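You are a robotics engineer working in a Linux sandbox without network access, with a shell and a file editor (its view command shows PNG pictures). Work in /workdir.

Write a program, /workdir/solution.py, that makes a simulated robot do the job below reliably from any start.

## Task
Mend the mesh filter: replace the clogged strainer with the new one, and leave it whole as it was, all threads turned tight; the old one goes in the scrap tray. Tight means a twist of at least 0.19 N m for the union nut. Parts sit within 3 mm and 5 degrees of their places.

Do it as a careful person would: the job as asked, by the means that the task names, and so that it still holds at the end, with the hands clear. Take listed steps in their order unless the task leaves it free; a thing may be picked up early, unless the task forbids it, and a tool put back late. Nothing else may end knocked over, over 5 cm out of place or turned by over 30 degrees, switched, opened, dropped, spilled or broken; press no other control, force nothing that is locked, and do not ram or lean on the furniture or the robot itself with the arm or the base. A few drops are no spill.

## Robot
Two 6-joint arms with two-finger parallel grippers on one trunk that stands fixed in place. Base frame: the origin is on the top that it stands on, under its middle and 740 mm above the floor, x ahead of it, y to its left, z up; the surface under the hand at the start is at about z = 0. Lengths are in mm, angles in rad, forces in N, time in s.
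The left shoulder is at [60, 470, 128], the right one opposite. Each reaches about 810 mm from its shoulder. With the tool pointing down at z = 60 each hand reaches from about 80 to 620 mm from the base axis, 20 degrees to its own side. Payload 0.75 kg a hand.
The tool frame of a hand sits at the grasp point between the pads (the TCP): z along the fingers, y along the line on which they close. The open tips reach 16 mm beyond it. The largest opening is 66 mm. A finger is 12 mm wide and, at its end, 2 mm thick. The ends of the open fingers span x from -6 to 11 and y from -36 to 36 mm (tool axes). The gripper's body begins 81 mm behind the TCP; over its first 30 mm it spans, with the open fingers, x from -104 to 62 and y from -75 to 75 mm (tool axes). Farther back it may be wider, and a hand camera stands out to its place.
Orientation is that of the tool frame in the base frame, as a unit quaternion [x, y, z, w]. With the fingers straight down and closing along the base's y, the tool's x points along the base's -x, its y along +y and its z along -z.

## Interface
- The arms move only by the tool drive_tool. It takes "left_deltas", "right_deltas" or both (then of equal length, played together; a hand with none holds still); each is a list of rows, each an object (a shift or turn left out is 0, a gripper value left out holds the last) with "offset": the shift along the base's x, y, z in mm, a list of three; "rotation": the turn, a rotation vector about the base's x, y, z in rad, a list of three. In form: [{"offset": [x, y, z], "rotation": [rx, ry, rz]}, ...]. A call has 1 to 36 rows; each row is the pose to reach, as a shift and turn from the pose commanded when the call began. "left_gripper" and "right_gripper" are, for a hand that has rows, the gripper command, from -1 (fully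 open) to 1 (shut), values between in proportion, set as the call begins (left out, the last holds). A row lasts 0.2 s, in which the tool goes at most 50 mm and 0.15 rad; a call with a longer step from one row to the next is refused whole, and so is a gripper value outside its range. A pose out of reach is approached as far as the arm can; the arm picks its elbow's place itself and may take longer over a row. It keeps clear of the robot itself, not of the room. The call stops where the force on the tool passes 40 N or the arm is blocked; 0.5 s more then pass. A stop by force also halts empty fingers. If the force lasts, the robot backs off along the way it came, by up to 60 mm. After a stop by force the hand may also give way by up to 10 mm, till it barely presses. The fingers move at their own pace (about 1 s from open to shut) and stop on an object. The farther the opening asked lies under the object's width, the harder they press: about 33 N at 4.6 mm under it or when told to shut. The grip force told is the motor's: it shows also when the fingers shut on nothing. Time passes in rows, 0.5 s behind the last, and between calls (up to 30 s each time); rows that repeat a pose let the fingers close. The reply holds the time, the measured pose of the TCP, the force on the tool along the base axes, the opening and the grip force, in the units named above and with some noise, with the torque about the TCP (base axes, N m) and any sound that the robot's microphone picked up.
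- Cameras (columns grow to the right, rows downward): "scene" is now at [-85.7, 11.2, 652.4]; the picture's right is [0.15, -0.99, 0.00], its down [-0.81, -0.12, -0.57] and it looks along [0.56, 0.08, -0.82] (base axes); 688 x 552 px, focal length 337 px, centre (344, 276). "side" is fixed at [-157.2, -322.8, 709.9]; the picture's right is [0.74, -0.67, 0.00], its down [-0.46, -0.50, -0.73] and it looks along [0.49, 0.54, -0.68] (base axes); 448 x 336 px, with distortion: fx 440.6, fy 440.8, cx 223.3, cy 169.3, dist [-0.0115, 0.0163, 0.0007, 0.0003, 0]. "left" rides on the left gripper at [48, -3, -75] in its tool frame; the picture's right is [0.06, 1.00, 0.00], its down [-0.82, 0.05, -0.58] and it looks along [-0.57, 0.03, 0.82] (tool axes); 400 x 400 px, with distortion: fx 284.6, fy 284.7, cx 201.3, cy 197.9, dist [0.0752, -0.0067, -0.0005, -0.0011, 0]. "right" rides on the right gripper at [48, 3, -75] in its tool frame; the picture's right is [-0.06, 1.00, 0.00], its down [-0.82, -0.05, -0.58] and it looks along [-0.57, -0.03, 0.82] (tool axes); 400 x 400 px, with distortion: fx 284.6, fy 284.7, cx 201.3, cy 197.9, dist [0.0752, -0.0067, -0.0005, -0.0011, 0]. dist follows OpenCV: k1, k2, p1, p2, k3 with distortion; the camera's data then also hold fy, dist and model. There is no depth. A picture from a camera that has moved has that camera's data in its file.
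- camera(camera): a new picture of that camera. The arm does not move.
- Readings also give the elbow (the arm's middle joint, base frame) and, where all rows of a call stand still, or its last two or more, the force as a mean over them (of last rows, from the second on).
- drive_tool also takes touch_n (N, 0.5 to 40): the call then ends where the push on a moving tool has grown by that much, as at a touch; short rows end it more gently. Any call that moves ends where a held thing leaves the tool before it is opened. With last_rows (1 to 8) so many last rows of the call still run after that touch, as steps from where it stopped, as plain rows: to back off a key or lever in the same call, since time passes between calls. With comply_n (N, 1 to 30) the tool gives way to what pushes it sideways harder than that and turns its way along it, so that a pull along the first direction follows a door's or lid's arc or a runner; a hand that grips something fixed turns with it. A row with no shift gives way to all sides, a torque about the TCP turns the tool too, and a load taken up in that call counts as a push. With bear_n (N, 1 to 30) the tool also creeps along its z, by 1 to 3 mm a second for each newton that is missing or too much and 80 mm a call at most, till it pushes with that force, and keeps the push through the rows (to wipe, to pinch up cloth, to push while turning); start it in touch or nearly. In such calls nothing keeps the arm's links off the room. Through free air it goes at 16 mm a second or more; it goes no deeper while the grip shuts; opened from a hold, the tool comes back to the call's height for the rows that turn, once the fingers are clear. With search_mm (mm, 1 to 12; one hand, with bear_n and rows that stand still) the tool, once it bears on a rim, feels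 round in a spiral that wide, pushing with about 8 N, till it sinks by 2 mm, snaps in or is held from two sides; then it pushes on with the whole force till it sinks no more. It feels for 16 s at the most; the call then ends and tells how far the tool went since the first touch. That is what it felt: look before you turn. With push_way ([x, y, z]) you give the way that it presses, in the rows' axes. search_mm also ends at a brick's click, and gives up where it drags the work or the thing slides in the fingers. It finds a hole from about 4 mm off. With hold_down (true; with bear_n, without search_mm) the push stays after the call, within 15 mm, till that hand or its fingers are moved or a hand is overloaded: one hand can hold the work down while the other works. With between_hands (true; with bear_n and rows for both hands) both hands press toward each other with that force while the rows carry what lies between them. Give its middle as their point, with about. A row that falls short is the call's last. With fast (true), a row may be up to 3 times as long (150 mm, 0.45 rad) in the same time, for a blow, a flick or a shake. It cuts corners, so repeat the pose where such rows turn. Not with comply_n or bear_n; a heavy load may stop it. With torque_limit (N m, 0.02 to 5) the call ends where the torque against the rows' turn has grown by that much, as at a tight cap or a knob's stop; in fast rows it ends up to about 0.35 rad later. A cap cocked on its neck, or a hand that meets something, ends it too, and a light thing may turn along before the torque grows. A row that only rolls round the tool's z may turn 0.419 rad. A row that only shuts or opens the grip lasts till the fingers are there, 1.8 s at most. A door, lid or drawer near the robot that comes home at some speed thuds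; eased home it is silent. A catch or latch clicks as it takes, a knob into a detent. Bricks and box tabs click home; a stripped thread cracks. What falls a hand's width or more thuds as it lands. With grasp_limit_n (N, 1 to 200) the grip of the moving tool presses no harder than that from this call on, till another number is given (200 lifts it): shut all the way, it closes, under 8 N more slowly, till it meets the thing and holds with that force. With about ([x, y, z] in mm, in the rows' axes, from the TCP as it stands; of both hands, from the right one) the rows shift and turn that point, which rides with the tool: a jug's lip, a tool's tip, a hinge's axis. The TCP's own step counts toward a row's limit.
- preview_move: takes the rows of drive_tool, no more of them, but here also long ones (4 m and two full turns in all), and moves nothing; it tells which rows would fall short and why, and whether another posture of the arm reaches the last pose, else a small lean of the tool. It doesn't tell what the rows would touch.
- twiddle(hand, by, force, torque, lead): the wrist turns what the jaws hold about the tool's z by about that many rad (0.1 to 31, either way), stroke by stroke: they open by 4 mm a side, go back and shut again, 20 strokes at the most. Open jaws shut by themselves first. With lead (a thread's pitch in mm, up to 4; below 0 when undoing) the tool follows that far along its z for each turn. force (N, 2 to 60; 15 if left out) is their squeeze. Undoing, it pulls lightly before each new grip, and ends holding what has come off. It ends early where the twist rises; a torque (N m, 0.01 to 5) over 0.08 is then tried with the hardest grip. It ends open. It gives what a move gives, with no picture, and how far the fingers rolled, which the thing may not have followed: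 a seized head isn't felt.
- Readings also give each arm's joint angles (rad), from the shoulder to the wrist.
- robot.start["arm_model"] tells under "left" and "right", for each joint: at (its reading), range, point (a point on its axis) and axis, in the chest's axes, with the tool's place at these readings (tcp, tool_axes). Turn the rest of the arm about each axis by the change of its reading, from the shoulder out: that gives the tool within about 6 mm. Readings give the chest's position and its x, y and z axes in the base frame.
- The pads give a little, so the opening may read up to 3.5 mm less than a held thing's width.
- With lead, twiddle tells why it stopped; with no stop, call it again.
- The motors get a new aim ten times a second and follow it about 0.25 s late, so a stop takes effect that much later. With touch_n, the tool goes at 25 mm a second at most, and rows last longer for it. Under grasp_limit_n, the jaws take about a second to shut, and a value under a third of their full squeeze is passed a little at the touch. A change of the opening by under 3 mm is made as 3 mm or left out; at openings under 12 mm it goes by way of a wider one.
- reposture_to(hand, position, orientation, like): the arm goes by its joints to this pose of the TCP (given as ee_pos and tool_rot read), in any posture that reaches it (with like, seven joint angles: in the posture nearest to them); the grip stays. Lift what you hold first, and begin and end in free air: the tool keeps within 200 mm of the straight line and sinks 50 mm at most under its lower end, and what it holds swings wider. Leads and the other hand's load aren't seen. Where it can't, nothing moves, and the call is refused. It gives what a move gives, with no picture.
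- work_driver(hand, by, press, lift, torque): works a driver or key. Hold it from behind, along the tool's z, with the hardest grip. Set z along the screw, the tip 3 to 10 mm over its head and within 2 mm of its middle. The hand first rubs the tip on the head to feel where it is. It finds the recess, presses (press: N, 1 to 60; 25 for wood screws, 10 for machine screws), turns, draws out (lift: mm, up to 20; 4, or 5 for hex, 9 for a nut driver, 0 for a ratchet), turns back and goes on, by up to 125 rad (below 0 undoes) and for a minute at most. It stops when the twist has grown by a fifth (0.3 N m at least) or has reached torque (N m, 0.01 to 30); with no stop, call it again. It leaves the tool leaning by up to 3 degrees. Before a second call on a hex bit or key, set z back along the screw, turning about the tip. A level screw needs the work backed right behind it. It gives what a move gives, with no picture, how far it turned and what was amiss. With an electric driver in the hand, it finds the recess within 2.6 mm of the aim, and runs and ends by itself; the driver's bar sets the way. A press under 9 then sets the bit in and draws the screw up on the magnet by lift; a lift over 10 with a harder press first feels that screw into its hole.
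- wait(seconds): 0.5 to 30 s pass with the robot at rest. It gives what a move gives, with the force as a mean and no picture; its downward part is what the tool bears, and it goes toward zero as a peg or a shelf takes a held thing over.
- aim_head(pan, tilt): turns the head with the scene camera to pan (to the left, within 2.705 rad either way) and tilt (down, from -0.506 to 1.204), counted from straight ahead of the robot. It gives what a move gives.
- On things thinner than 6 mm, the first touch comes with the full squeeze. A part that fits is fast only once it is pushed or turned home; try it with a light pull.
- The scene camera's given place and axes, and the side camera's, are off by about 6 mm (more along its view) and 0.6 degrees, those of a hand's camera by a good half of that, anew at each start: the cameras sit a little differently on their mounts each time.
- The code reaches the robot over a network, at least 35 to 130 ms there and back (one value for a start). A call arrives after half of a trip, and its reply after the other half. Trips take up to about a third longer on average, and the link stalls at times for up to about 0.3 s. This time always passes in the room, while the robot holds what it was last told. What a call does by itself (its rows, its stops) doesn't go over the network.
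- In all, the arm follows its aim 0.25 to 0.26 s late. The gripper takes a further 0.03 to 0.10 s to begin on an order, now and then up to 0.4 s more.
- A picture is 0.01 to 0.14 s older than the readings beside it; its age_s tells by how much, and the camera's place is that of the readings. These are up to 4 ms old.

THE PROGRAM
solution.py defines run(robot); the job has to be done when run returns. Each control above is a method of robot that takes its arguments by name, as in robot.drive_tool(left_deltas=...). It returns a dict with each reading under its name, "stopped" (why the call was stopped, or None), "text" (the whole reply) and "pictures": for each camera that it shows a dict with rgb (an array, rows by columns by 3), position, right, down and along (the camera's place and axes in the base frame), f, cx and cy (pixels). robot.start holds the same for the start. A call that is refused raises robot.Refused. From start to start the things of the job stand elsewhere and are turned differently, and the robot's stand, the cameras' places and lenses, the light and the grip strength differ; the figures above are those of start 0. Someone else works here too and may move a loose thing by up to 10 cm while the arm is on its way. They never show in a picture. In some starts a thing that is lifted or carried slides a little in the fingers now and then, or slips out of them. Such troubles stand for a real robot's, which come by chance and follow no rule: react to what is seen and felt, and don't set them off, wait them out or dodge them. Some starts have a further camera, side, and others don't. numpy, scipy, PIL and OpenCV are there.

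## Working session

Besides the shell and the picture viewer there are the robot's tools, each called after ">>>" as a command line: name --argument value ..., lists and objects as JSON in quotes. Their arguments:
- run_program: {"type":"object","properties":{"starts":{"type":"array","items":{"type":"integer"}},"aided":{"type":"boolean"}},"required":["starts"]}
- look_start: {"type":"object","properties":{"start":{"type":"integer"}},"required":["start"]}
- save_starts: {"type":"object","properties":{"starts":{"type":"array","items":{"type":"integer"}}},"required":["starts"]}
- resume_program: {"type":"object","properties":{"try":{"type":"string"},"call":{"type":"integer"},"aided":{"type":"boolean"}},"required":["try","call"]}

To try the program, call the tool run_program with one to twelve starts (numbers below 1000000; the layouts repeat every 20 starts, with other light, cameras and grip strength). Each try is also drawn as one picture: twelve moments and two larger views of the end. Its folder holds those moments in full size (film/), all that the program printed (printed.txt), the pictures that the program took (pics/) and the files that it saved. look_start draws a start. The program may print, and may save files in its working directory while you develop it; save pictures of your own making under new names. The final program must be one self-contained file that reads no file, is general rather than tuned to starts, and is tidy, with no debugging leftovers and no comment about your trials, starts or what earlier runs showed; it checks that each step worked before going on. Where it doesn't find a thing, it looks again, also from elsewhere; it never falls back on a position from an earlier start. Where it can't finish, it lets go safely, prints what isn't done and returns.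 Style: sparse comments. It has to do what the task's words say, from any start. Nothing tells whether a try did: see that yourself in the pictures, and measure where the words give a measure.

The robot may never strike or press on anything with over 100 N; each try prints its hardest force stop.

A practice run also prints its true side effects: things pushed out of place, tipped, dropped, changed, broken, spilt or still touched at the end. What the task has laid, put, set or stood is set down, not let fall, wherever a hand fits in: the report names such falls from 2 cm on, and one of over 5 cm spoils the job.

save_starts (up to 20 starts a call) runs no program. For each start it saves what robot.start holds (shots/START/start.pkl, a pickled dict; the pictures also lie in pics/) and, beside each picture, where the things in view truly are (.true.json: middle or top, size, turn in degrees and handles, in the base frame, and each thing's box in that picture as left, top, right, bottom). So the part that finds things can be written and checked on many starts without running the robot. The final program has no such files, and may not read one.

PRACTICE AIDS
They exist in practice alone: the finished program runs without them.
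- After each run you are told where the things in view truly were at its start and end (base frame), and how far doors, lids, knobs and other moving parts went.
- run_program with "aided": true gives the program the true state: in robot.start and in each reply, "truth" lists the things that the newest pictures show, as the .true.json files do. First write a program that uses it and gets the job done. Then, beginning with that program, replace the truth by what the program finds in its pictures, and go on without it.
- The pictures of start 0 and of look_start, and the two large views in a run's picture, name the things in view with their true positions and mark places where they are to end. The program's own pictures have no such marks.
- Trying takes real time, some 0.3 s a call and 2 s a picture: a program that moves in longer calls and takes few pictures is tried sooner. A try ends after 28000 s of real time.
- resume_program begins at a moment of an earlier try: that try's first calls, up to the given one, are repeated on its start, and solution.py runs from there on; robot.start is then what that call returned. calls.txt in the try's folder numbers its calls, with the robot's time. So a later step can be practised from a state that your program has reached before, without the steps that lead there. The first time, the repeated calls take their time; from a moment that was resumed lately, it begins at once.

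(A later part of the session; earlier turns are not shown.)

```bash
cd /workdir; python3 -c "
import json
for s in range(20):
    d=json.load(open(f'shots/{s}/pics/000_scene.true.json'))
    print(s)
    for t in (d if isinstance(d,list) else d.get('things',d)):
        print('   ',t)
" | cut -c1-230 | head -170
```

```text
0
    {'name': 'new strainer', 'centre': [319.0, -149.0, 31.0], 'size': [26.0, 26.0, 62.0], 'yaw': -41.0, 'tilt': 0, 'foot_top_z': [0.0, 62.0], 'box': [435, 285, 454, 311]}
    {'name': 'swirl plug', 'centre': [330.0, 0.0, 117.0], 'size': [28.0, 28.0, 25.0], 'yaw': -90.0, 'tilt': 0, 'foot_top_z': [104.0, 129.0], 'box': [372, 257, 386, 265]}
    {'name': 'filter bowl', 'centre': [330.0, 0.0, 103.0], 'size': [45.0, 45.0, 106.0], 'yaw': -90.0, 'tilt': 0, 'foot_top_z': [50.0, 156.0], 'box': [370, 247, 390, 266]}
    {'name': 'light guard sleeve', 'centre': [330.0, 0.0, 99.0], 'size': [46.0, 46.0, 66.0], 'yaw': -90.0, 'tilt': 0, 'foot_top_z': [66.0, 132.0], 'box': [366, 248, 392, 285]}
    {'name': 'union nut', 'centre': [330.0, 0.0, 57.0], 'size': [58.0, 58.0, 18.0], 'yaw': -90.0, 'tilt': 0, 'foot_top_z': [48.0, 66.0], 'box': [363, 269, 391, 292]}
    {'name': 'sieve scrap', 'top': [289.0, 256.0, 4.0], 'size': [144.0, 104.0], 'yaw': -100.0}
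    {'name': 'scrap tray', 'centre': [289.0, 256.0, 15.0], 'size': [150.0, 110.0, 30.0], 'yaw': -100.0, 'tilt': 0, 'foot_top_z': [0.0, 30.0], 'box': [217, 260, 298, 320]}
    {'name': 'filter leaflet', 'centre': [535.0, 89.0, 133.0], 'size': [420.0, 193.0, 265.0], 'yaw': -89.0, 'tilt': 0, 'foot_top_z': [0.0, 265.0], 'box': [258, 109, 456, 260]}
1
    {'name': 'new strainer', 'centre': [191.0, -180.0, 31.0], 'size': [26.0, 26.0, 62.0], 'yaw': 148.0, 'tilt': 0, 'foot_top_z': [0.0, 62.0], 'box': [446, 312, 468, 335]}
    {'name': 'swirl plug', 'centre': [280.0, -100.0, 117.0], 'size': [28.0, 28.0, 25.0], 'yaw': -90.0, 'tilt': 0, 'foot_top_z': [104.0, 129.0], 'box': [422, 255, 435, 265]}
    {'name': 'filter bowl', 'centre': [280.0, -100.0, 103.0], 'size': [45.0, 45.0, 106.0], 'yaw': -90.0, 'tilt': 0, 'foot_top_z': [50.0, 156.0], 'box': [420, 247, 440, 265]}
    {'name': 'light guard sleeve', 'centre': [280.0, -100.0, 99.0], 'size': [46.0, 46.0, 66.0], 'yaw': -90.0, 'tilt': 0, 'foot_top_z': [66.0, 132.0], 'box': [412, 247, 442, 283]}
    {'name': 'union nut', 'centre': [280.0, -100.0, 57.0], 'size': [58.0, 58.0, 18.0], 'yaw': -90.0, 'tilt': 0, 'foot_top_z': [48.0, 66.0], 'box': [408, 265, 437, 289]}
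    {'name': 'sieve scrap', 'top': [256.0, 201.0, 4.0], 'size': [144.0, 104.0], 'yaw': -101.0}
    {'name': 'filter leaflet', 'centre': [446.0, -183.0, 133.0], 'size': [420.0, 193.0, 265.0], 'yaw': -91.0, 'tilt': 0, 'foot_top_z': [0.0, 265.0], 'box': [366, 118, 610, 281]}
    {'name': 'scrap tray', 'centre': [256.0, 201.0, 15.0], 'size': [150.0, 110.0, 30.0], 'yaw': -101.0, 'tilt': 0, 'foot_top_z': [0.0, 30.0], 'box': [249, 245, 326, 305]}
2
    {'name': 'new strainer', 'centre': [261.0, -160.0, 31.0], 'size': [26.0, 26.0, 62.0], 'yaw': 100.0, 'tilt': 0, 'foot_top_z': [0.0, 62.0], 'box': [446, 301, 466, 320]}
    {'name': 'swirl plug', 'centre': [330.0, 0.0, 117.0], 'size': [28.0, 28.0, 25.0], 'yaw': -90.0, 'tilt': 0, 'foot_top_z': [104.0, 129.0], 'box': [400, 249, 411, 257]}
    {'name': 'filter bowl', 'centre': [330.0, 0.0, 103.0], 'size': [45.0, 45.0, 106.0], 'yaw': -90.0, 'tilt': 0, 'foot_top_z': [50.0, 156.0], 'box': [399, 242, 415, 257]}
    {'name': 'light guard sleeve', 'centre': [330.0, 0.0, 99.0], 'size': [46.0, 46.0, 66.0], 'yaw': -90.0, 'tilt': 0, 'foot_top_z': [66.0, 132.0], 'box': [393, 242, 417, 272]}
    {'name': 'union nut', 'centre': [330.0, 0.0, 57.0], 'size': [58.0, 58.0, 18.0], 'yaw': -90.0, 'tilt': 0, 'foot_top_z': [48.0, 66.0], 'box': [390, 258, 413, 277]}
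    {'name': 'sieve scrap', 'top': [361.0, 263.0, 4.0], 'size': [144.0, 104.0], 'yaw': -64.0}
    {'name': 'scrap tray', 'centre': [361.0, 263.0, 15.0], 'size': [150.0, 110.0, 30.0], 'yaw': -64.0, 'tilt': 0, 'foot_top_z': [0.0, 30.0], 'box': [289, 224, 342, 262]}
    {'name': 'filter leaflet', 'centre': [605.0, -9.0, 133.0], 'size': [420.0, 193.0, 265.0], 'yaw': -96.0, 'tilt': 0, 'foot_top_z': [0.0, 265.0], 'box': [349, 106, 510, 253]}
3
    {'name': 'new strainer', 'centre': [392.0, -83.0, 31.0], 'size': [26.0, 26.0, 62.0], 'yaw': -17.0, 'tilt': 0, 'foot_top_z': [0.0, 62.0], 'box': [370, 254, 383, 278]}
    {'name': 'swirl plug', 'centre': [280.0, -150.0, 117.0], 'size': [28.0, 28.0, 25.0], 'yaw': -90.0, 'tilt': 0, 'foot_top_z': [104.0, 129.0], 'box': [409, 278, 423, 288]}
    {'name': 'filter bowl', 'centre': [280.0, -150.0, 103.0], 'size': [45.0, 45.0, 106.0], 'yaw': -90.0, 'tilt': 0, 'foot_top_z': [50.0, 156.0], 'box': [407, 270, 427, 288]}
    {'name': 'light guard sleeve', 'centre': [280.0, -150.0, 99.0], 'size': [46.0, 46.0, 66.0], 'yaw': -90.0, 'tilt': 0, 'foot_top_z': [66.0, 132.0], 'box': [401, 270, 429, 306]}
    {'name': 'union nut', 'centre': [280.0, -150.0, 57.0], 'size': [58.0, 58.0, 18.0], 'yaw': -90.0, 'tilt': 0, 'foot_top_z': [48.0, 66.0], 'box': [397, 288, 425, 312]}
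    {'name': 'sieve scrap', 'top': [158.0, 96.0, 4.0], 'size': [144.0, 104.0], 'yaw': -107.0}
    {'name': 'filter leaflet', 'centre': [559.0, -234.0, 133.0], 'size': [420.0, 193.0, 265.0], 'yaw': -101.0, 'tilt': 0, 'foot_top_z': [0.0, 265.0], 'box': [346, 118, 544, 261]}
4
    {'name': 'new strainer', 'centre': [411.0, -201.0, 31.0], 'size': [26.0, 26.0, 62.0], 'yaw': 175.0, 'tilt': 0, 'foot_top_z': [0.0, 62.0], 'box': [454, 187, 474, 213]}
    {'name': 'swirl plug', 'centre': [330.0, 0.0, 117.0], 'size': [28.0, 28.0, 25.0], 'yaw': -90.0, 'tilt': 0, 'foot_top_z': [104.0, 129.0], 'box': [371, 188, 384, 197]}
    {'name': 'filter bowl', 'centre': [330.0, 0.0, 103.0], 'size': [45.0, 45.0, 106.0], 'yaw': -90.0, 'tilt': 0, 'foot_top_z': [50.0, 156.0], 'box': [369, 179, 388, 196]}
    {'name': 'light guard sleeve', 'centre': [330.0, 0.0, 99.0], 'size': [46.0, 46.0, 66.0], 'yaw': -90.0, 'tilt': 0, 'foot_top_z': [66.0, 132.0], 'box': [365, 180, 390, 218]}
    {'name': 'union nut', 'centre': [330.0, 0.0, 57.0], 'size': [58.0, 58.0, 18.0], 'yaw': -90.0, 'tilt': 0, 'foot_top_z': [48.0, 66.0], 'box': [361, 203, 389, 225]}
    {'name': 'sieve scrap', 'top': [266.0, 202.0, 4.0], 'size': [144.0, 104.0], 'yaw': -110.0}
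    {'name': 'scrap tray', 'centre': [266.0, 202.0, 15.0], 'size': [150.0, 110.0, 30.0], 'yaw': -110.0, 'tilt': 0, 'foot_top_z': [0.0, 30.0], 'box': [240, 203, 321, 269]}
    {'name': 'filter leaflet', 'centre': [557.0, 110.0, 133.0], 'size': [420.0, 193.0, 265.0], 'yaw': -76.0, 'tilt': 0, 'foot_top_z': [0.0, 265.0], 'box': [229, 20, 442, 184]}
5
    {'name': 'new strainer', 'centre': [62.0, -125.0, 31.0], 'size': [26.0, 26.0, 62.0], 'yaw': -17.0, 'tilt': 0, 'foot_top_z': [0.0, 62.0], 'box': [420, 336, 442, 357]}
    {'name': 'swirl plug', 'centre': [230.0, -100.0, 117.0], 'size': [28.0, 28.0, 25.0], 'yaw': -90.0, 'tilt': 0, 'foot_top_z': [104.0, 129.0], 'box': [429, 240, 443, 252]}
    {'name': 'filter bowl', 'centre': [230.0, -100.0, 103.0], 'size': [45.0, 45.0, 106.0], 'yaw': -90.0, 'tilt': 0, 'foot_top_z': [50.0, 156.0], 'box': [427, 232, 449, 251]}
    {'name': 'light guard sleeve', 'centre': [230.0, -100.0, 99.0], 'size': [46.0, 46.0, 66.0], 'yaw': -90.0, 'tilt': 0, 'foot_top_z': [66.0, 132.0], 'box': [418, 231, 451, 269]}
    {'name': 'union nut', 'centre': [230.0, -100.0, 57.0], 'size': [58.0, 58.0, 18.0], 'yaw': -90.0, 'tilt': 0, 'foot_top_z': [48.0, 66.0], 'box': [413, 248, 444, 275]}
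    {'name': 'sieve scrap', 'top': [104.0, 156.0, 4.0], 'size': [144.0, 104.0], 'yaw': -58.0}
    {'name': 'filter leaflet', 'centre': [403.0, -31.0, 133.0], 'size': [420.0, 193.0, 265.0], 'yaw': -88.0, 'tilt': 0, 'foot_top_z': [0.0, 265.0], 'box': [308, 73, 552, 250]}
6
    {'name': 'new strainer', 'centre': [177.0, -134.0, 31.0], 'size': [26.0, 26.0, 62.0], 'yaw': -177.0, 'tilt': 0, 'foot_top_z': [0.0, 62.0], 'box': [375, 349, 388, 369]}
    {'name': 'swirl plug', 'centre': [330.0, -50.0, 117.0], 'size': [28.0, 28.0, 25.0], 'yaw': -90.0, 'tilt': 0, 'foot_top_z': [104.0, 129.0], 'box': [334, 289, 345, 296]}
    {'name': 'filter bowl', 'centre': [330.0, -50.0, 103.0], 'size': [45.0, 45.0, 106.0], 'yaw': -90.0, 'tilt': 0, 'foot_top_z': [50.0, 156.0], 'box': [332, 282, 347, 296]}
    {'name': 'light guard sleeve', 'centre': [330.0, -50.0, 99.0], 'size': [46.0, 46.0, 66.0], 'yaw': -90.0, 'tilt': 0, 'foot_top_z': [66.0, 132.0], 'box': [331, 282, 349, 311]}
    {'name': 'union nut', 'centre': [330.0, -50.0, 57.0], 'size': [58.0, 58.0, 18.0], 'yaw': -90.0, 'tilt': 0, 'foot_top_z': [48.0, 66.0], 'box': [329, 301, 351, 317]}
    {'name': 'sieve scrap', 'top': [252.0, 170.0, 4.0], 'size': [144.0, 104.0], 'yaw': -95.0}
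    {'name': 'scrap tray', 'centre': [252.0, 170.0, 15.0], 'size': [150.0, 110.0, 30.0], 'yaw': -95.0, 'tilt': 0, 'foot_top_z': [0.0, 30.0], 'box': [224, 327, 291, 372]}
    {'name': 'filter leaflet', 'centre': [540.0, 84.0, 133.0], 'size': [420.0, 193.0, 265.0], 'yaw': -87.0, 'tilt': 0, 'foot_top_z': [0.0, 265.0], 'box': [206, 182, 361, 300]}
7
    {'name': 'new strainer', 'centre': [245.0, -249.0, 31.0], 'size': [26.0, 26.0, 62.0], 'yaw': -36.0, 'tilt': 0, 'foot_top_z': [0.0, 62.0], 'box': [460, 226, 483, 252]}
    {'name': 'swirl plug', 'centre': [230.0, 0.0, 117.0], 'size': [28.0, 28.0, 25.0], 'yaw': -90.0, 'tilt': 0, 'foot_top_z': [104.0, 129.0], 'box': [344, 213, 359, 223]}
    {'name': 'filter bowl', 'centre': [230.0, 0.0, 103.0], 'size': [45.0, 45.0, 106.0], 'yaw': -90.0, 'tilt': 0, 'foot_top_z': [50.0, 156.0], 'box': [341, 204, 363, 223]}
    {'name': 'light guard sleeve', 'centre': [230.0, 0.0, 99.0], 'size': [46.0, 46.0, 66.0], 'yaw': -90.0, 'tilt': 0, 'foot_top_z': [66.0, 132.0], 'box': [339, 203, 365, 243]}
    {'name': 'union nut', 'centre': [230.0, 0.0, 57.0], 'size': [58.0, 58.0, 18.0], 'yaw': -90.0, 'tilt': 0, 'foot_top_z': [48.0, 66.0], 'box': [336, 226, 366, 249]}
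    {'name': 'sieve scrap', 'top': [120.0, 250.0, 4.0], 'size': [144.0, 104.0], 'yaw': -61.0}
    {'name': 'filter leaflet', 'centre': [442.0, -103.0, 133.0], 'size': [420.0, 193.0, 265.0], 'yaw': -77.0, 'tilt': 0, 'foot_top_z': [0.0, 265.0], 'box': [300, 30, 526, 217]}
    {'name': 'scrap tray', 'centre': [120.0, 250.0, 15.0], 'size': [150.0, 110.0, 30.0], 'yaw': -61.0, 'tilt': 0, 'foot_top_z': [0.0, 30.0], 'box': [176, 250, 268, 329]}
8
    {'name': 'new strainer', 'centre': [261.0, -362.0, 31.0], 'size': [26.0, 26.0, 62.0], 'yaw': 15.0, 'tilt': 0, 'foot_top_z': [0.0, 62.0], 'box': [486, 247, 509, 270]}
    {'name': 'swirl plug', 'centre': [280.0, -150.0, 117.0], 'size': [28.0, 28.0, 25.0], 'yaw': -90.0, 'tilt': 0, 'foot_top_z': [104.0, 129.0], 'box': [407, 226, 420, 235]}
    {'name': 'filter bowl', 'centre': [280.0, -150.0, 103.0], 'size': [45.0, 45.0, 106.0], 'yaw': -90.0, 'tilt': 0, 'foot_top_z': [50.0, 156.0], 'box': [405, 218, 424, 235]}
    {'name': 'light guard sleeve', 'centre': [280.0, -150.0, 99.0], 'size': [46.0, 46.0, 66.0], 'yaw': -90.0, 'tilt': 0, 'foot_top_z': [66.0, 132.0], 'box': [399, 218, 426, 253]}
    {'name': 'union nut', 'centre': [280.0, -150.0, 57.0], 'size': [58.0, 58.0, 18.0], 'yaw': -90.0, 'tilt': 0, 'foot_top_z': [48.0, 66.0], 'box': [395, 237, 421, 260]}
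    {'name': 'sieve scrap', 'top': [202.0, 108.0, 4.0], 'size': [144.0, 104.0], 'yaw': -87.0}
9
    {'name': 'new strainer', 'centre': [388.0, -136.0, 31.0], 'size': [26.0, 26.0, 62.0], 'yaw': -50.0, 'tilt': 0, 'foot_top_z': [0.0, 62.0], 'box': [442, 236, 461, 259]}
    {'name': 'swirl plug', 'centre': [280.0, -150.0, 117.0], 'size': [28.0, 28.0, 25.0], 'yaw': -90.0, 'tilt': 0, 'foot_top_z': [104.0, 129.0], 'box': [461, 262, 475, 273]}
    {'name': 'filter bowl', 'centre': [280.0, -150.0, 103.0], 'size': [45.0, 45.0, 106.0], 'yaw': -90.0, 'tilt': 0, 'foot_top_z': [50.0, 156.0], 'box': [460, 255, 481, 273]}
    {'name': 'light guard sleeve', 'centre': [280.0, -150.0, 99.0], 'size': [46.0, 46.0, 66.0], 'yaw': -90.0, 'tilt': 0, 'foot_top_z': [66.0, 132.0], 'box': [449, 254, 483, 290]}
    {'name': 'union nut', 'centre': [280.0, -150.0, 57.0], 'size': [58.0, 58.0, 18.0], 'yaw': -90.0, 'tilt': 0, 'foot_top_z': [48.0, 66.0], 'box': [444, 270, 474, 296]}
    {'name': 'clogged strainer', 'centre': [280.0, -150.0, 81.0], 'size': [26.0, 26.0, 62.0], 'yaw': -90.0, 'tilt': 0, 'foot_top_z': [50.0, 112.0]}
    {'name': 'sieve scrap', 'top': [198.0, 124.0, 4.0], 'size': [144.0, 104.0], 'yaw': -96.0}
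    {'name': 'filter leaflet', 'centre': [563.0, -136.0, 133.0], 'size': [420.0, 193.0, 265.0], 'yaw': -89.0, 'tilt': 0, 'foot_top_z': [0.0, 265.0], 'box': [370, 84, 596, 243]}
10
    {'name': 'new strainer', 'centre': [405.0, -282.0, 31.0], 'size': [26.0, 26.0, 62.0], 'yaw': 105.0, 'tilt': 0, 'foot_top_z': [0.0, 62.0], 'box': [406, 277, 419, 297]}
    {'name': 'swirl plug', 'centre': [330.0, -50.0, 117.0], 'size': [28.0, 28.0, 25.0], 'yaw': -90.0, 'tilt': 0, 'foot_top_z': [104.0, 129.0], 'box': [330, 295, 341, 303]}
    {'name': 'filter bowl', 'centre': [330.0, -50.0, 103.0], 'size': [45.0, 45.0, 106.0], 'yaw': -90.0, 'tilt': 0, 'foot_top_z': [50.0, 156.0], 'box': [327, 288, 343, 303]}
    {'name': 'light guard sleeve', 'centre': [330.0, -50.0, 99.0], 'size': [46.0, 46.0, 66.0], 'yaw': -90.0, 'tilt': 0, 'foot_top_z': [66.0, 132.0], 'box': [326, 288, 345, 319]}
    {'name': 'union nut', 'centre': [330.0, -50.0, 57.0], 'size': [58.0, 58.0, 18.0], 'yaw': -90.0, 'tilt': 0, 'foot_top_z': [48.0, 66.0], 'box': [325, 307, 347, 325]}
    {'name': 'sieve scrap', 'top': [367.0, 175.0, 4.0], 'size': [144.0, 104.0], 'yaw': -93.0}
    {'name': 'scrap tray', 'centre': [367.0, 175.0, 15.0], 'size': [150.0, 110.0, 30.0], 'yaw': -93.0, 'tilt': 0, 'foot_top_z': [0.0, 30.0], 'box': [218, 300, 281, 343]}
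    {'name': 'filter leaflet', 'centre': [584.0, -58.0, 133.0], 'size': [420.0, 193.0, 265.0], 'yaw': -100.0, 'tilt': 0, 'foot_top_z': [0.0, 265.0], 'box': [256, 177, 400, 282]}
11
    {'name': 'new strainer', 'centre': [418.0, -204.0, 31.0], 'size': [26.0, 26.0, 62.0], 'yaw': -58.0, 'tilt': 0, 'foot_top_z': [0.0, 62.0], 'box': [449, 277, 466, 298]}
    {'name': 'swirl plug', 'centre': [330.0, 50.0, 117.0], 'size': [28.0, 28.0, 25.0], 'yaw': -90.0, 'tilt': 0, 'foot_top_z': [104.0, 129.0], 'box': [359, 273, 370, 281]}
    {'name': 'filter bowl', 'centre': [330.0, 50.0, 103.0], 'size': [45.0, 45.0, 106.0], 'yaw': -90.0, 'tilt': 0, 'foot_top_z': [50.0, 156.0], 'box': [357, 266, 372, 281]}
    {'name': 'light guard sleeve', 'centre': [330.0, 50.0, 99.0], 'size': [46.0, 46.0, 66.0], 'yaw': -90.0, 'tilt': 0, 'foot_top_z': [66.0, 132.0], 'box': [354, 267, 374, 297]}
    {'name': 'union nut', 'centre': [330.0, 50.0, 57.0], 'size': [58.0, 58.0, 18.0], 'yaw': -90.0, 'tilt': 0, 'foot_top_z': [48.0, 66.0], 'box': [352, 285, 374, 302]}
    {'name': 'sieve scrap', 'top': [208.0, 317.0, 4.0], 'size': [144.0, 104.0], 'yaw': -123.0}
    {'name': 'scrap tray', 'centre': [208.0, 317.0, 15.0], 'size': [150.0, 110.0, 30.0], 'yaw': -123.0, 'tilt': 0, 'foot_top_z': [0.0, 30.0], 'box': [220, 290, 286, 353]}
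    {'name': 'filter leaflet', 'centre': [562.0, 61.0, 133.0], 'size': [420.0, 193.0, 265.0], 'yaw': -88.0, 'tilt': 0, 'foot_top_z': [0.0, 265.0], 'box': [301, 153, 450, 276]}
12
    {'name': 'new strainer', 'centre': [312.0, 17.0, 31.0], 'size': [26.0, 26.0, 62.0], 'yaw': 171.0, 'tilt': 0, 'foot_top_z': [0.0, 62.0], 'box': [360, 245, 372, 266]}
    {'name': 'swirl plug', 'centre': [180.0, 0.0, 117.0], 'size': [28.0, 28.0, 25.0], 'yaw': -90.0, 'tilt': 0, 'foot_top_z': [104.0, 129.0], 'box': [362, 282, 375, 292]}
    {'name': 'filter bowl', 'centre': [180.0, 0.0, 103.0], 'size': [45.0, 45.0, 106.0], 'yaw': -90.0, 'tilt': 0, 'foot_top_z': [50.0, 156.0], 'box': [360, 275, 378, 292]}
    {'name': 'light guard sleeve', 'centre': [180.0, 0.0, 99.0], 'size': [46.0, 46.0, 66.0], 'yaw': -90.0, 'tilt': 0, 'foot_top_z': [66.0, 132.0], 'box': [357, 274, 380, 305]}
    {'name': 'union nut', 'centre': [180.0, 0.0, 57.0], 'size': [58.0, 58.0, 18.0], 'yaw': -90.0, 'tilt': 0, 'foot_top_z': [48.0, 66.0], 'box': [354, 289, 380, 311]}
    {'name': 'sieve scrap', 'top': [274.0, 278.0, 4.0], 'size': [144.0, 104.0], 'yaw': -86.0}
    {'name': 'filter leaflet', 'centre': [495.0, 77.0, 133.0], 'size': [420.0, 193.0, 265.0], 'yaw': -88.0, 'tilt': 0, 'foot_top_z': [0.0, 265.0], 'box': [273, 108, 441, 240]}
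    {'name': 'scrap tray', 'centre': [274.0, 278.0, 15.0], 'size': [150.0, 110.0, 30.0], 'yaw': -86.0, 'tilt': 0, 'foot_top_z': [0.0, 30.0], 'box': [235, 237, 298, 279]}
13
    {'name': 'new strainer', 'centre': [267.0, -240.0, 31.0], 'size': [26.0, 26.0, 62.0], 'yaw': -95.0, 'tilt': 0, 'foot_top_z': [0.0, 62.0], 'box': [464, 211, 488, 237]}
    {'name': 'swirl plug', 'centre': [230.0, -100.0, 117.0], 'size': [28.0, 28.0, 25.0], 'yaw': -90.0, 'tilt': 0, 'foot_top_z': [104.0, 129.0], 'box': [407, 208, 422, 220]}
    {'name': 'filter bowl', 'centre': [230.0, -100.0, 103.0], 'size': [45.0, 45.0, 106.0], 'yaw': -90.0, 'tilt': 0, 'foot_top_z': [50.0, 156.0], 'box': [405, 199, 428, 220]}
    {'name': 'light guard sleeve', 'centre': [230.0, -100.0, 99.0], 'size': [46.0, 46.0, 66.0], 'yaw': -90.0, 'tilt': 0, 'foot_top_z': [66.0, 132.0], 'box': [397, 198, 430, 239]}
    {'name': 'union nut', 'centre': [230.0, -100.0, 57.0], 'size': [58.0, 58.0, 18.0], 'yaw': -90.0, 'tilt': 0, 'foot_top_z': [48.0, 66.0], 'box': [393, 218, 425, 246]}
    {'name': 'sieve scrap', 'top': [270.0, 171.0, 4.0], 'size': [144.0, 104.0], 'yaw': -94.0}
    {'name': 'filter leaflet', 'centre': [484.0, -211.0, 133.0], 'size': [420.0, 193.0, 265.0], 'yaw': -75.0, 'tilt': 0, 'foot_top_z': [0.0, 265.0], 'box': [355, 0, 599, 198]}
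    {'name': 'scrap tray', 'centre': [270.0, 171.0, 15.0], 'size': [150.0, 110.0, 30.0], 'yaw': -94.0, 'tilt': 0, 'foot_top_z': [0.0, 30.0], 'box': [234, 188, 315, 246]}
14
    {'name': 'new strainer', 'centre': [243.0, -260.0, 31.0], 'size': [26.0, 26.0, 62.0], 'yaw': -42.0, 'tilt': 0, 'foot_top_z': [0.0, 62.0], 'box': [455, 247, 476, 271]}
    {'name': 'swirl plug', 'centre': [230.0, -50.0, 117.0], 'size': [28.0, 28.0, 25.0], 'yaw': -90.0, 'tilt': 0, 'foot_top_z': [104.0, 129.0], 'box': [365, 237, 379, 248]}
    {'name': 'filter bowl', 'centre': [230.0, -50.0, 103.0], 'size': [45.0, 45.0, 106.0], 'yaw': -90.0, 'tilt': 0, 'foot_top_z': [50.0, 156.0], 'box': [362, 229, 383, 248]}
    {'name': 'light guard sleeve', 'centre': [230.0, -50.0, 99.0], 'size': [46.0, 46.0, 66.0], 'yaw': -90.0, 'tilt': 0, 'foot_top_z': [66.0, 132.0], 'box': [359, 228, 385, 266]}
    {'name': 'union nut', 'centre': [230.0, -50.0, 57.0], 'size': [58.0, 58.0, 18.0], 'yaw': -90.0, 'tilt': 0, 'foot_top_z': [48.0, 66.0], 'box': [356, 249, 384, 272]}
    {'name': 'sieve scrap', 'top': [100.0, 184.0, 4.0], 'size': [144.0, 104.0], 'yaw': -57.0}
    {'name': 'filter leaflet', 'centre': [486.0, -47.0, 133.0], 'size': [420.0, 193.0, 265.0], 'yaw': -107.0, 'tilt': 0, 'foot_top_z': [0.0, 265.0], 'box': [275, 53, 488, 232]}
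    {'name': 'scrap tray', 'centre': [100.0, 184.0, 15.0], 'size': [150.0, 110.0, 30.0], 'yaw': -57.0, 'tilt': 0, 'foot_top_z': [0.0, 30.0], 'box': [210, 283, 299, 364]}
15
    {'name': 'new strainer', 'centre': [268.0, -228.0, 31.0], 'size': [26.0, 26.0, 62.0], 'yaw': 137.0, 'tilt': 0, 'foot_top_z': [0.0, 62.0], 'box': [398, 283, 413, 304]}
    {'name': 'swirl plug', 'centre': [230.0, -100.0, 117.0], 'size': [28.0, 28.0, 25.0], 'yaw': -90.0, 'tilt': 0, 'foot_top_z': [104.0, 129.0], 'box': [356, 290, 368, 299]}
    {'name': 'filter bowl', 'centre': [230.0, -100.0, 103.0], 'size': [45.0, 45.0, 106.0], 'yaw': -90.0, 'tilt': 0, 'foot_top_z': [50.0, 156.0], 'box': [354, 283, 371, 299]}
    {'name': 'light guard sleeve', 'centre': [230.0, -100.0, 99.0], 'size': [46.0, 46.0, 66.0], 'yaw': -90.0, 'tilt': 0, 'foot_top_z': [66.0, 132.0], 'box': [351, 282, 373, 314]}
    {'name': 'union nut', 'centre': [230.0, -100.0, 57.0], 'size': [58.0, 58.0, 18.0], 'yaw': -90.0, 'tilt': 0, 'foot_top_z': [48.0, 66.0], 'box': [349, 299, 373, 320]}
    {'name': 'sieve scrap', 'top': [181.0, 114.0, 4.0], 'size': [144.0, 104.0], 'yaw': -123.0}
    {'name': 'filter leaflet', 'centre': [483.0, -40.0, 133.0], 'size': [420.0, 193.0, 265.0], 'yaw': -97.0, 'tilt': 0, 'foot_top_z': [0.0, 265.0], 'box': [234, 158, 406, 274]}
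16
    {'name': 'new strainer', 'centre': [324.0, -217.0, 31.0], 'size': [26.0, 26.0, 62.0], 'yaw': 100.0, 'tilt': 0, 'foot_top_z': [0.0, 62.0], 'box': [352, 219, 362, 239]}
    {'name': 'swirl plug', 'centre': [330.0, -100.0, 117.0], 'size': [28.0, 28.0, 25.0], 'yaw': -90.0, 'tilt': 0, 'foot_top_z': [104.0, 129.0], 'box': [310, 215, 320, 223]}
    {'name': 'filter bowl', 'centre': [330.0, -100.0, 103.0], 'size': [45.0, 45.0, 106.0], 'yaw': -90.0, 'tilt': 0, 'foot_top_z': [50.0, 156.0], 'box': [307, 208, 322, 222]}
    {'name': 'light guard sleeve', 'centre': [330.0, -100.0, 99.0], 'size': [46.0, 46.0, 66.0], 'yaw': -90.0, 'tilt': 0, 'foot_top_z': [66.0, 132.0], 'box': [305, 209, 325, 239]}
    {'name': 'union nut', 'centre': [330.0, -100.0, 57.0], 'size': [58.0, 58.0, 18.0], 'yaw': -90.0, 'tilt': 0, 'foot_top_z': [48.0, 66.0], 'box': [306, 227, 328, 244]}
    {'name': 'sieve scrap', 'top': [187.0, 87.0, 4.0], 'size': [144.0, 104.0], 'yaw': -56.0}
    {'name': 'filter leaflet', 'centre': [573.0, -162.0, 133.0], 'size': [420.0, 193.0, 265.0], 'yaw': -88.0, 'tilt': 0, 'foot_top_z': [0.0, 265.0], 'box': [215, 80, 382, 222]}
    {'name': 'scrap tray', 'centre': [187.0, 87.0, 15.0], 'size': [150.0, 110.0, 30.0], 'yaw': -56.0, 'tilt': 0, 'foot_top_z': [0.0, 30.0], 'box': [230, 273, 300, 341]}
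17
    {'name': 'new strainer', 'centre': [246.0, -28.0, 31.0], 'size': [26.0, 26.0, 62.0], 'yaw': 64.0, 'tilt': 0, 'foot_top_z': [0.0, 62.0], 'box': [312, 228, 324, 248]}
    {'name': 'swirl plug', 'centre': [180.0, -100.0, 117.0], 'size': [28.0, 28.0, 25.0], 'yaw': -90.0, 'tilt': 0, 'foot_top_z': [104.0, 129.0], 'box': [345, 233, 357, 242]}
    {'name': 'filter bowl', 'centre': [180.0, -100.0, 103.0], 'size': [45.0, 45.0, 106.0], 'yaw': -90.0, 'tilt': 0, 'foot_top_z': [50.0, 156.0], 'box': [343, 226, 360, 242]}
    {'name': 'light guard sleeve', 'centre': [180.0, -100.0, 99.0], 'size': [46.0, 46.0, 66.0], 'yaw': -90.0, 'tilt': 0, 'foot_top_z': [66.0, 132.0], 'box': [341, 225, 362, 256]}
    {'name': 'union nut', 'centre': [180.0, -100.0, 57.0], 'size': [58.0, 58.0, 18.0], 'yaw': -90.0, 'tilt': 0, 'foot_top_z': [48.0, 66.0], 'box': [339, 243, 363, 261]}
    {'name': 'sieve scrap', 'top': [148.0, 149.0, 4.0], 'size': [144.0, 104.0], 'yaw': -81.0}
    {'name': 'filter leaflet', 'centre': [480.0, -120.0, 133.0], 'size': [420.0, 193.0, 265.0], 'yaw': -90.0, 'tilt': 0, 'foot_top_z': [0.0, 265.0], 'box': [225, 53, 408, 212]}
18
    {'name': 'new strainer', 'centre': [314.0, -85.0, 31.0], 'size': [26.0, 26.0, 62.0], 'yaw': -152.0, 'tilt': 0, 'foot_top_z': [0.0, 62.0], 'box': [397, 263, 412, 285]}
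    {'name': 'swirl plug', 'centre': [330.0, 50.0, 117.0], 'size': [28.0, 28.0, 25.0], 'yaw': -90.0, 'tilt': 0, 'foot_top_z': [104.0, 129.0], 'box': [346, 237, 358, 245]}
    {'name': 'filter bowl', 'centre': [330.0, 50.0, 103.0], 'size': [45.0, 45.0, 106.0], 'yaw': -90.0, 'tilt': 0, 'foot_top_z': [50.0, 156.0], 'box': [344, 229, 361, 245]}
    {'name': 'light guard sleeve', 'centre': [330.0, 50.0, 99.0], 'size': [46.0, 46.0, 66.0], 'yaw': -90.0, 'tilt': 0, 'foot_top_z': [66.0, 132.0], 'box': [342, 230, 362, 263]}
    {'name': 'union nut', 'centre': [330.0, 50.0, 57.0], 'size': [58.0, 58.0, 18.0], 'yaw': -90.0, 'tilt': 0, 'foot_top_z': [48.0, 66.0], 'box': [340, 250, 363, 269]}
    {'name': 'sieve scrap', 'top': [403.0, 301.0, 4.0], 'size': [144.0, 104.0], 'yaw': -91.0}
    {'name': 'scrap tray', 'centre': [403.0, 301.0, 15.0], 'size': [150.0, 110.0, 30.0], 'yaw': -91.0, 'tilt': 0, 'foot_top_z': [0.0, 30.0], 'box': [233, 213, 296, 255]}
    {'name': 'filter leaflet', 'centre': [562.0, -46.0, 133.0], 'size': [420.0, 193.0, 265.0], 'yaw': -100.0, 'tilt': 0, 'foot_top_z': [0.0, 265.0], 'box': [316, 98, 500, 251]}
19
    {'name': 'new strainer', 'centre': [251.0, -251.0, 31.0], 'size': [26.0, 26.0, 62.0], 'yaw': 76.0, 'tilt': 0, 'foot_top_z': [0.0, 62.0], 'box': [422, 299, 440, 324]}
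    {'name': 'swirl plug', 'centre': [280.0, -100.0, 117.0], 'size': [28.0, 28.0, 25.0], 'yaw': -90.0, 'tilt': 0, 'foot_top_z': [104.0, 129.0], 'box': [352, 282, 367, 291]}
    {'name': 'filter bowl', 'centre': [280.0, -100.0, 103.0], 'size': [45.0, 45.0, 106.0], 'yaw': -90.0, 'tilt': 0, 'foot_top_z': [50.0, 156.0], 'box': [350, 272, 370, 291]}
    {'name': 'light guard sleeve', 'centre': [280.0, -100.0, 99.0], 'size': [46.0, 46.0, 66.0], 'yaw': -90.0, 'tilt': 0, 'foot_top_z': [66.0, 132.0], 'box': [347, 272, 372, 310]}
```

```bash
cd /workdir; mkdir -p v; cat > mont.py <<'E'
import sys, numpy as np, cv2
def mont(files, cols, out, scale=1.0, labels=None):
    ims=[cv2.imread(f) if isinstance(f,str) else f for f in files]
    ims=[cv2.resize(i,None,fx=scale,fy=scale,interpolation=cv2.INTER_CUBIC if scale>1 else cv2.INTER_AREA) for i in ims]
    h=max(i.shape[0] for i in ims); w=max(i.shape[1] for i in ims)
    rows=(len(ims)+cols-1)//cols
    M=np.zeros((rows*h,cols*w,3),np.uint8)
    for k,i in enumerate(ims):
        r,c=divmod(k,cols); M[r*h:r*h+i.shape[0],c*w:c*w+i.shape[1]]=i
        lab=labels[k] if labels else (files[k].split('/')[-1] if isinstance(files[k],str) else str(k))
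        cv2.putText(M,lab,(c*w+3,r*h+14),0,0.45,(0,255,255),1)
    cv2.imwrite(out,M)
if __name__=='__main__':
    mont(sys.argv[4:],int(sys.argv[2]),sys.argv[1],float(sys.argv[3]))
E
python3 - <<'E'
from mont import *
mont([f'shots/{s}/pics/000_scene.png' for s in range(1,7)],3,'v/a.png',1.0,[str(s) for s in range(1,7)])
mont([f'shots/{s}/pics/000_scene.png' for s in range(7,13)],3,'v/b.png',1.0,[str(s) for s in range(7,13)])
mont([f'shots/{s}/pics/000_scene.png' for s in range(13,19)],3,'v/c.png',1.0,[str(s) for s in range(13,19)])
E
```

```text
(no output)
```

View /workdir/v/a.png

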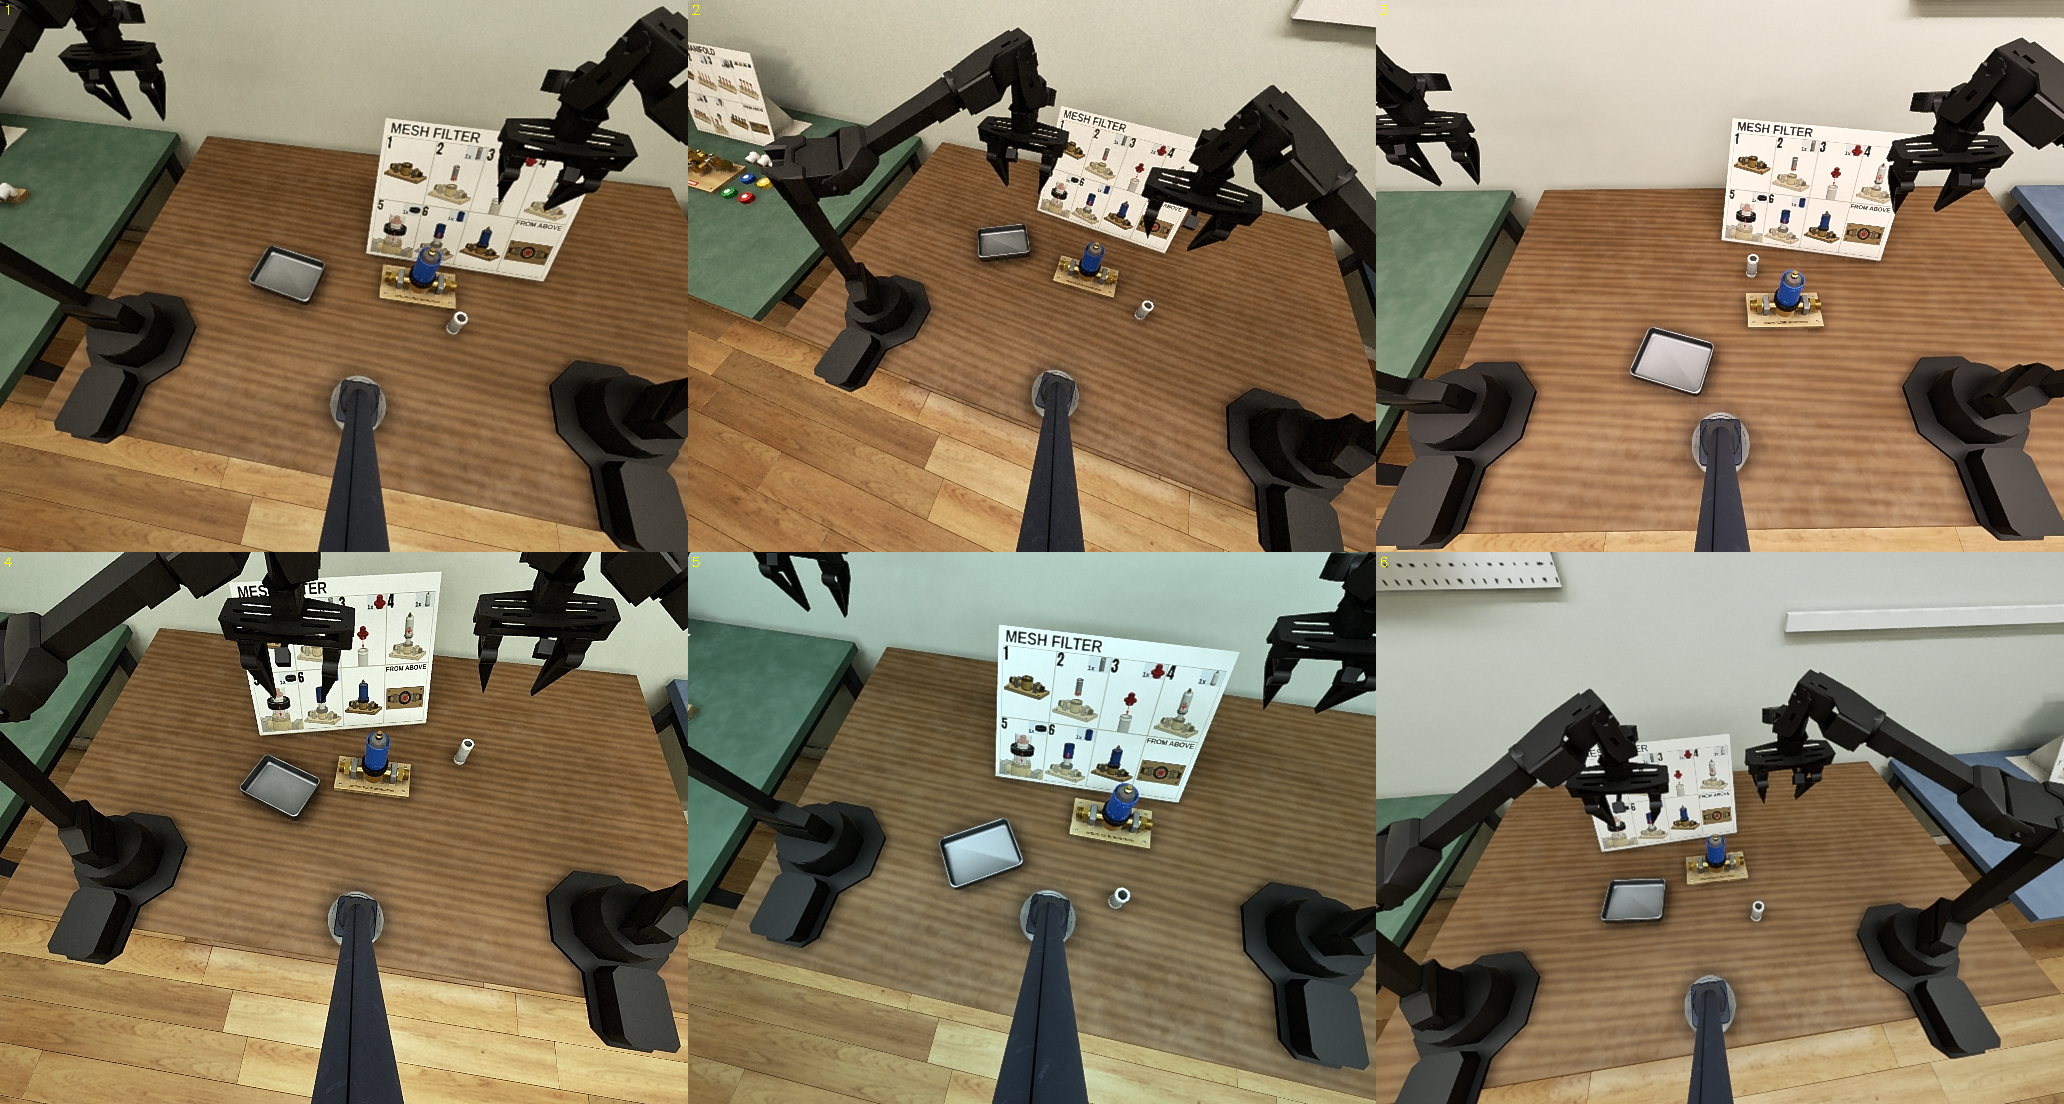

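View /workdir/v/b.png

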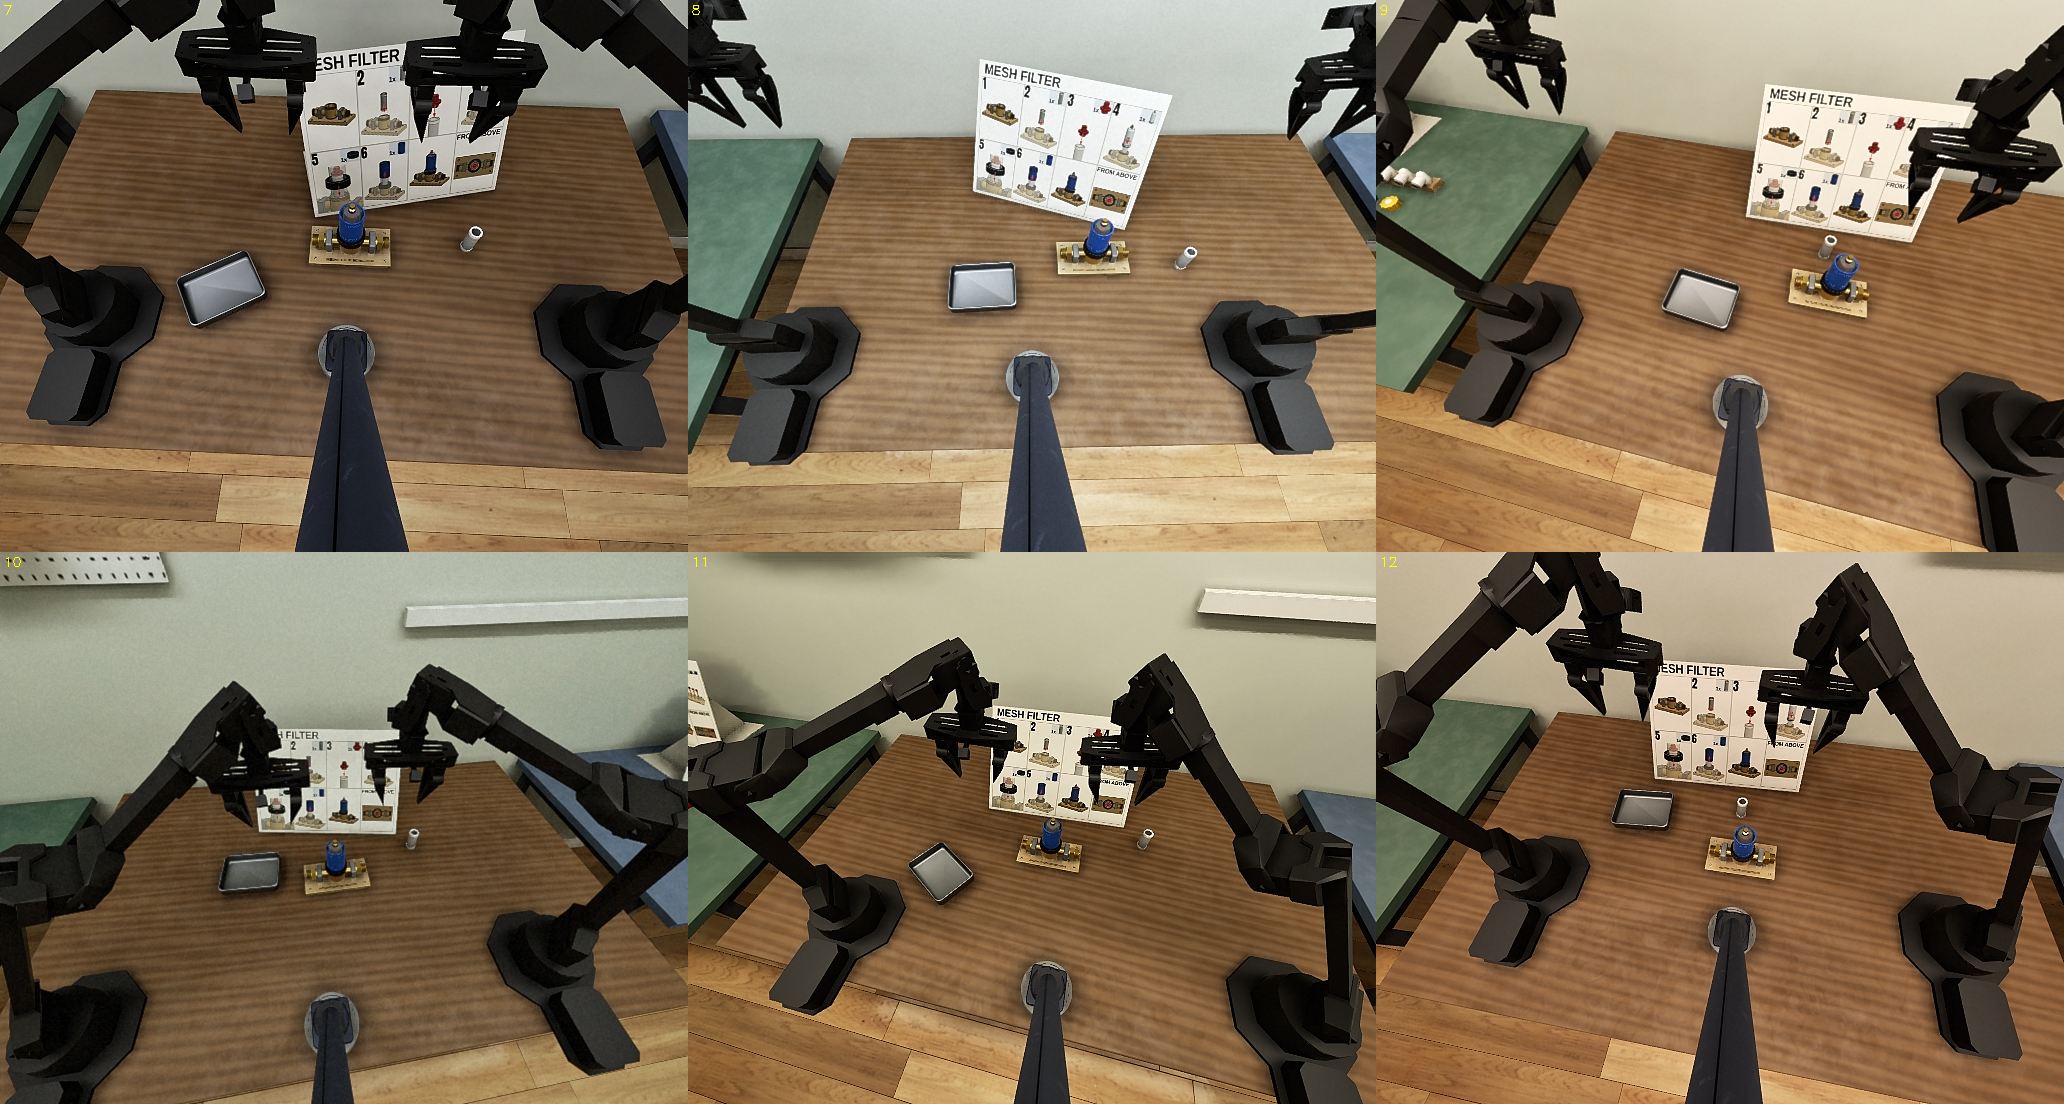

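```bash
cd /workdir; python3 - <<'E'
from mont import *
im=cv2.imread('shots/5/pics/000_scene.png')[65:310,295:565]
cv2.imwrite('v/a.png',cv2.resize(im,None,fx=5,fy=5,interpolation=cv2.INTER_CUBIC))
fs=[];lb=[]
for s in range(20):
    for c in('left','right'):
        fs.append(cv2.rotate(cv2.imread(f'shots/{s}/pics/000_{c}.png'),cv2.ROTATE_180));lb.append(f'{s}{c}')
mont(fs[:20],5,'v/b.png',1.0,lb[:20])
E
```

```text
(no output)
```

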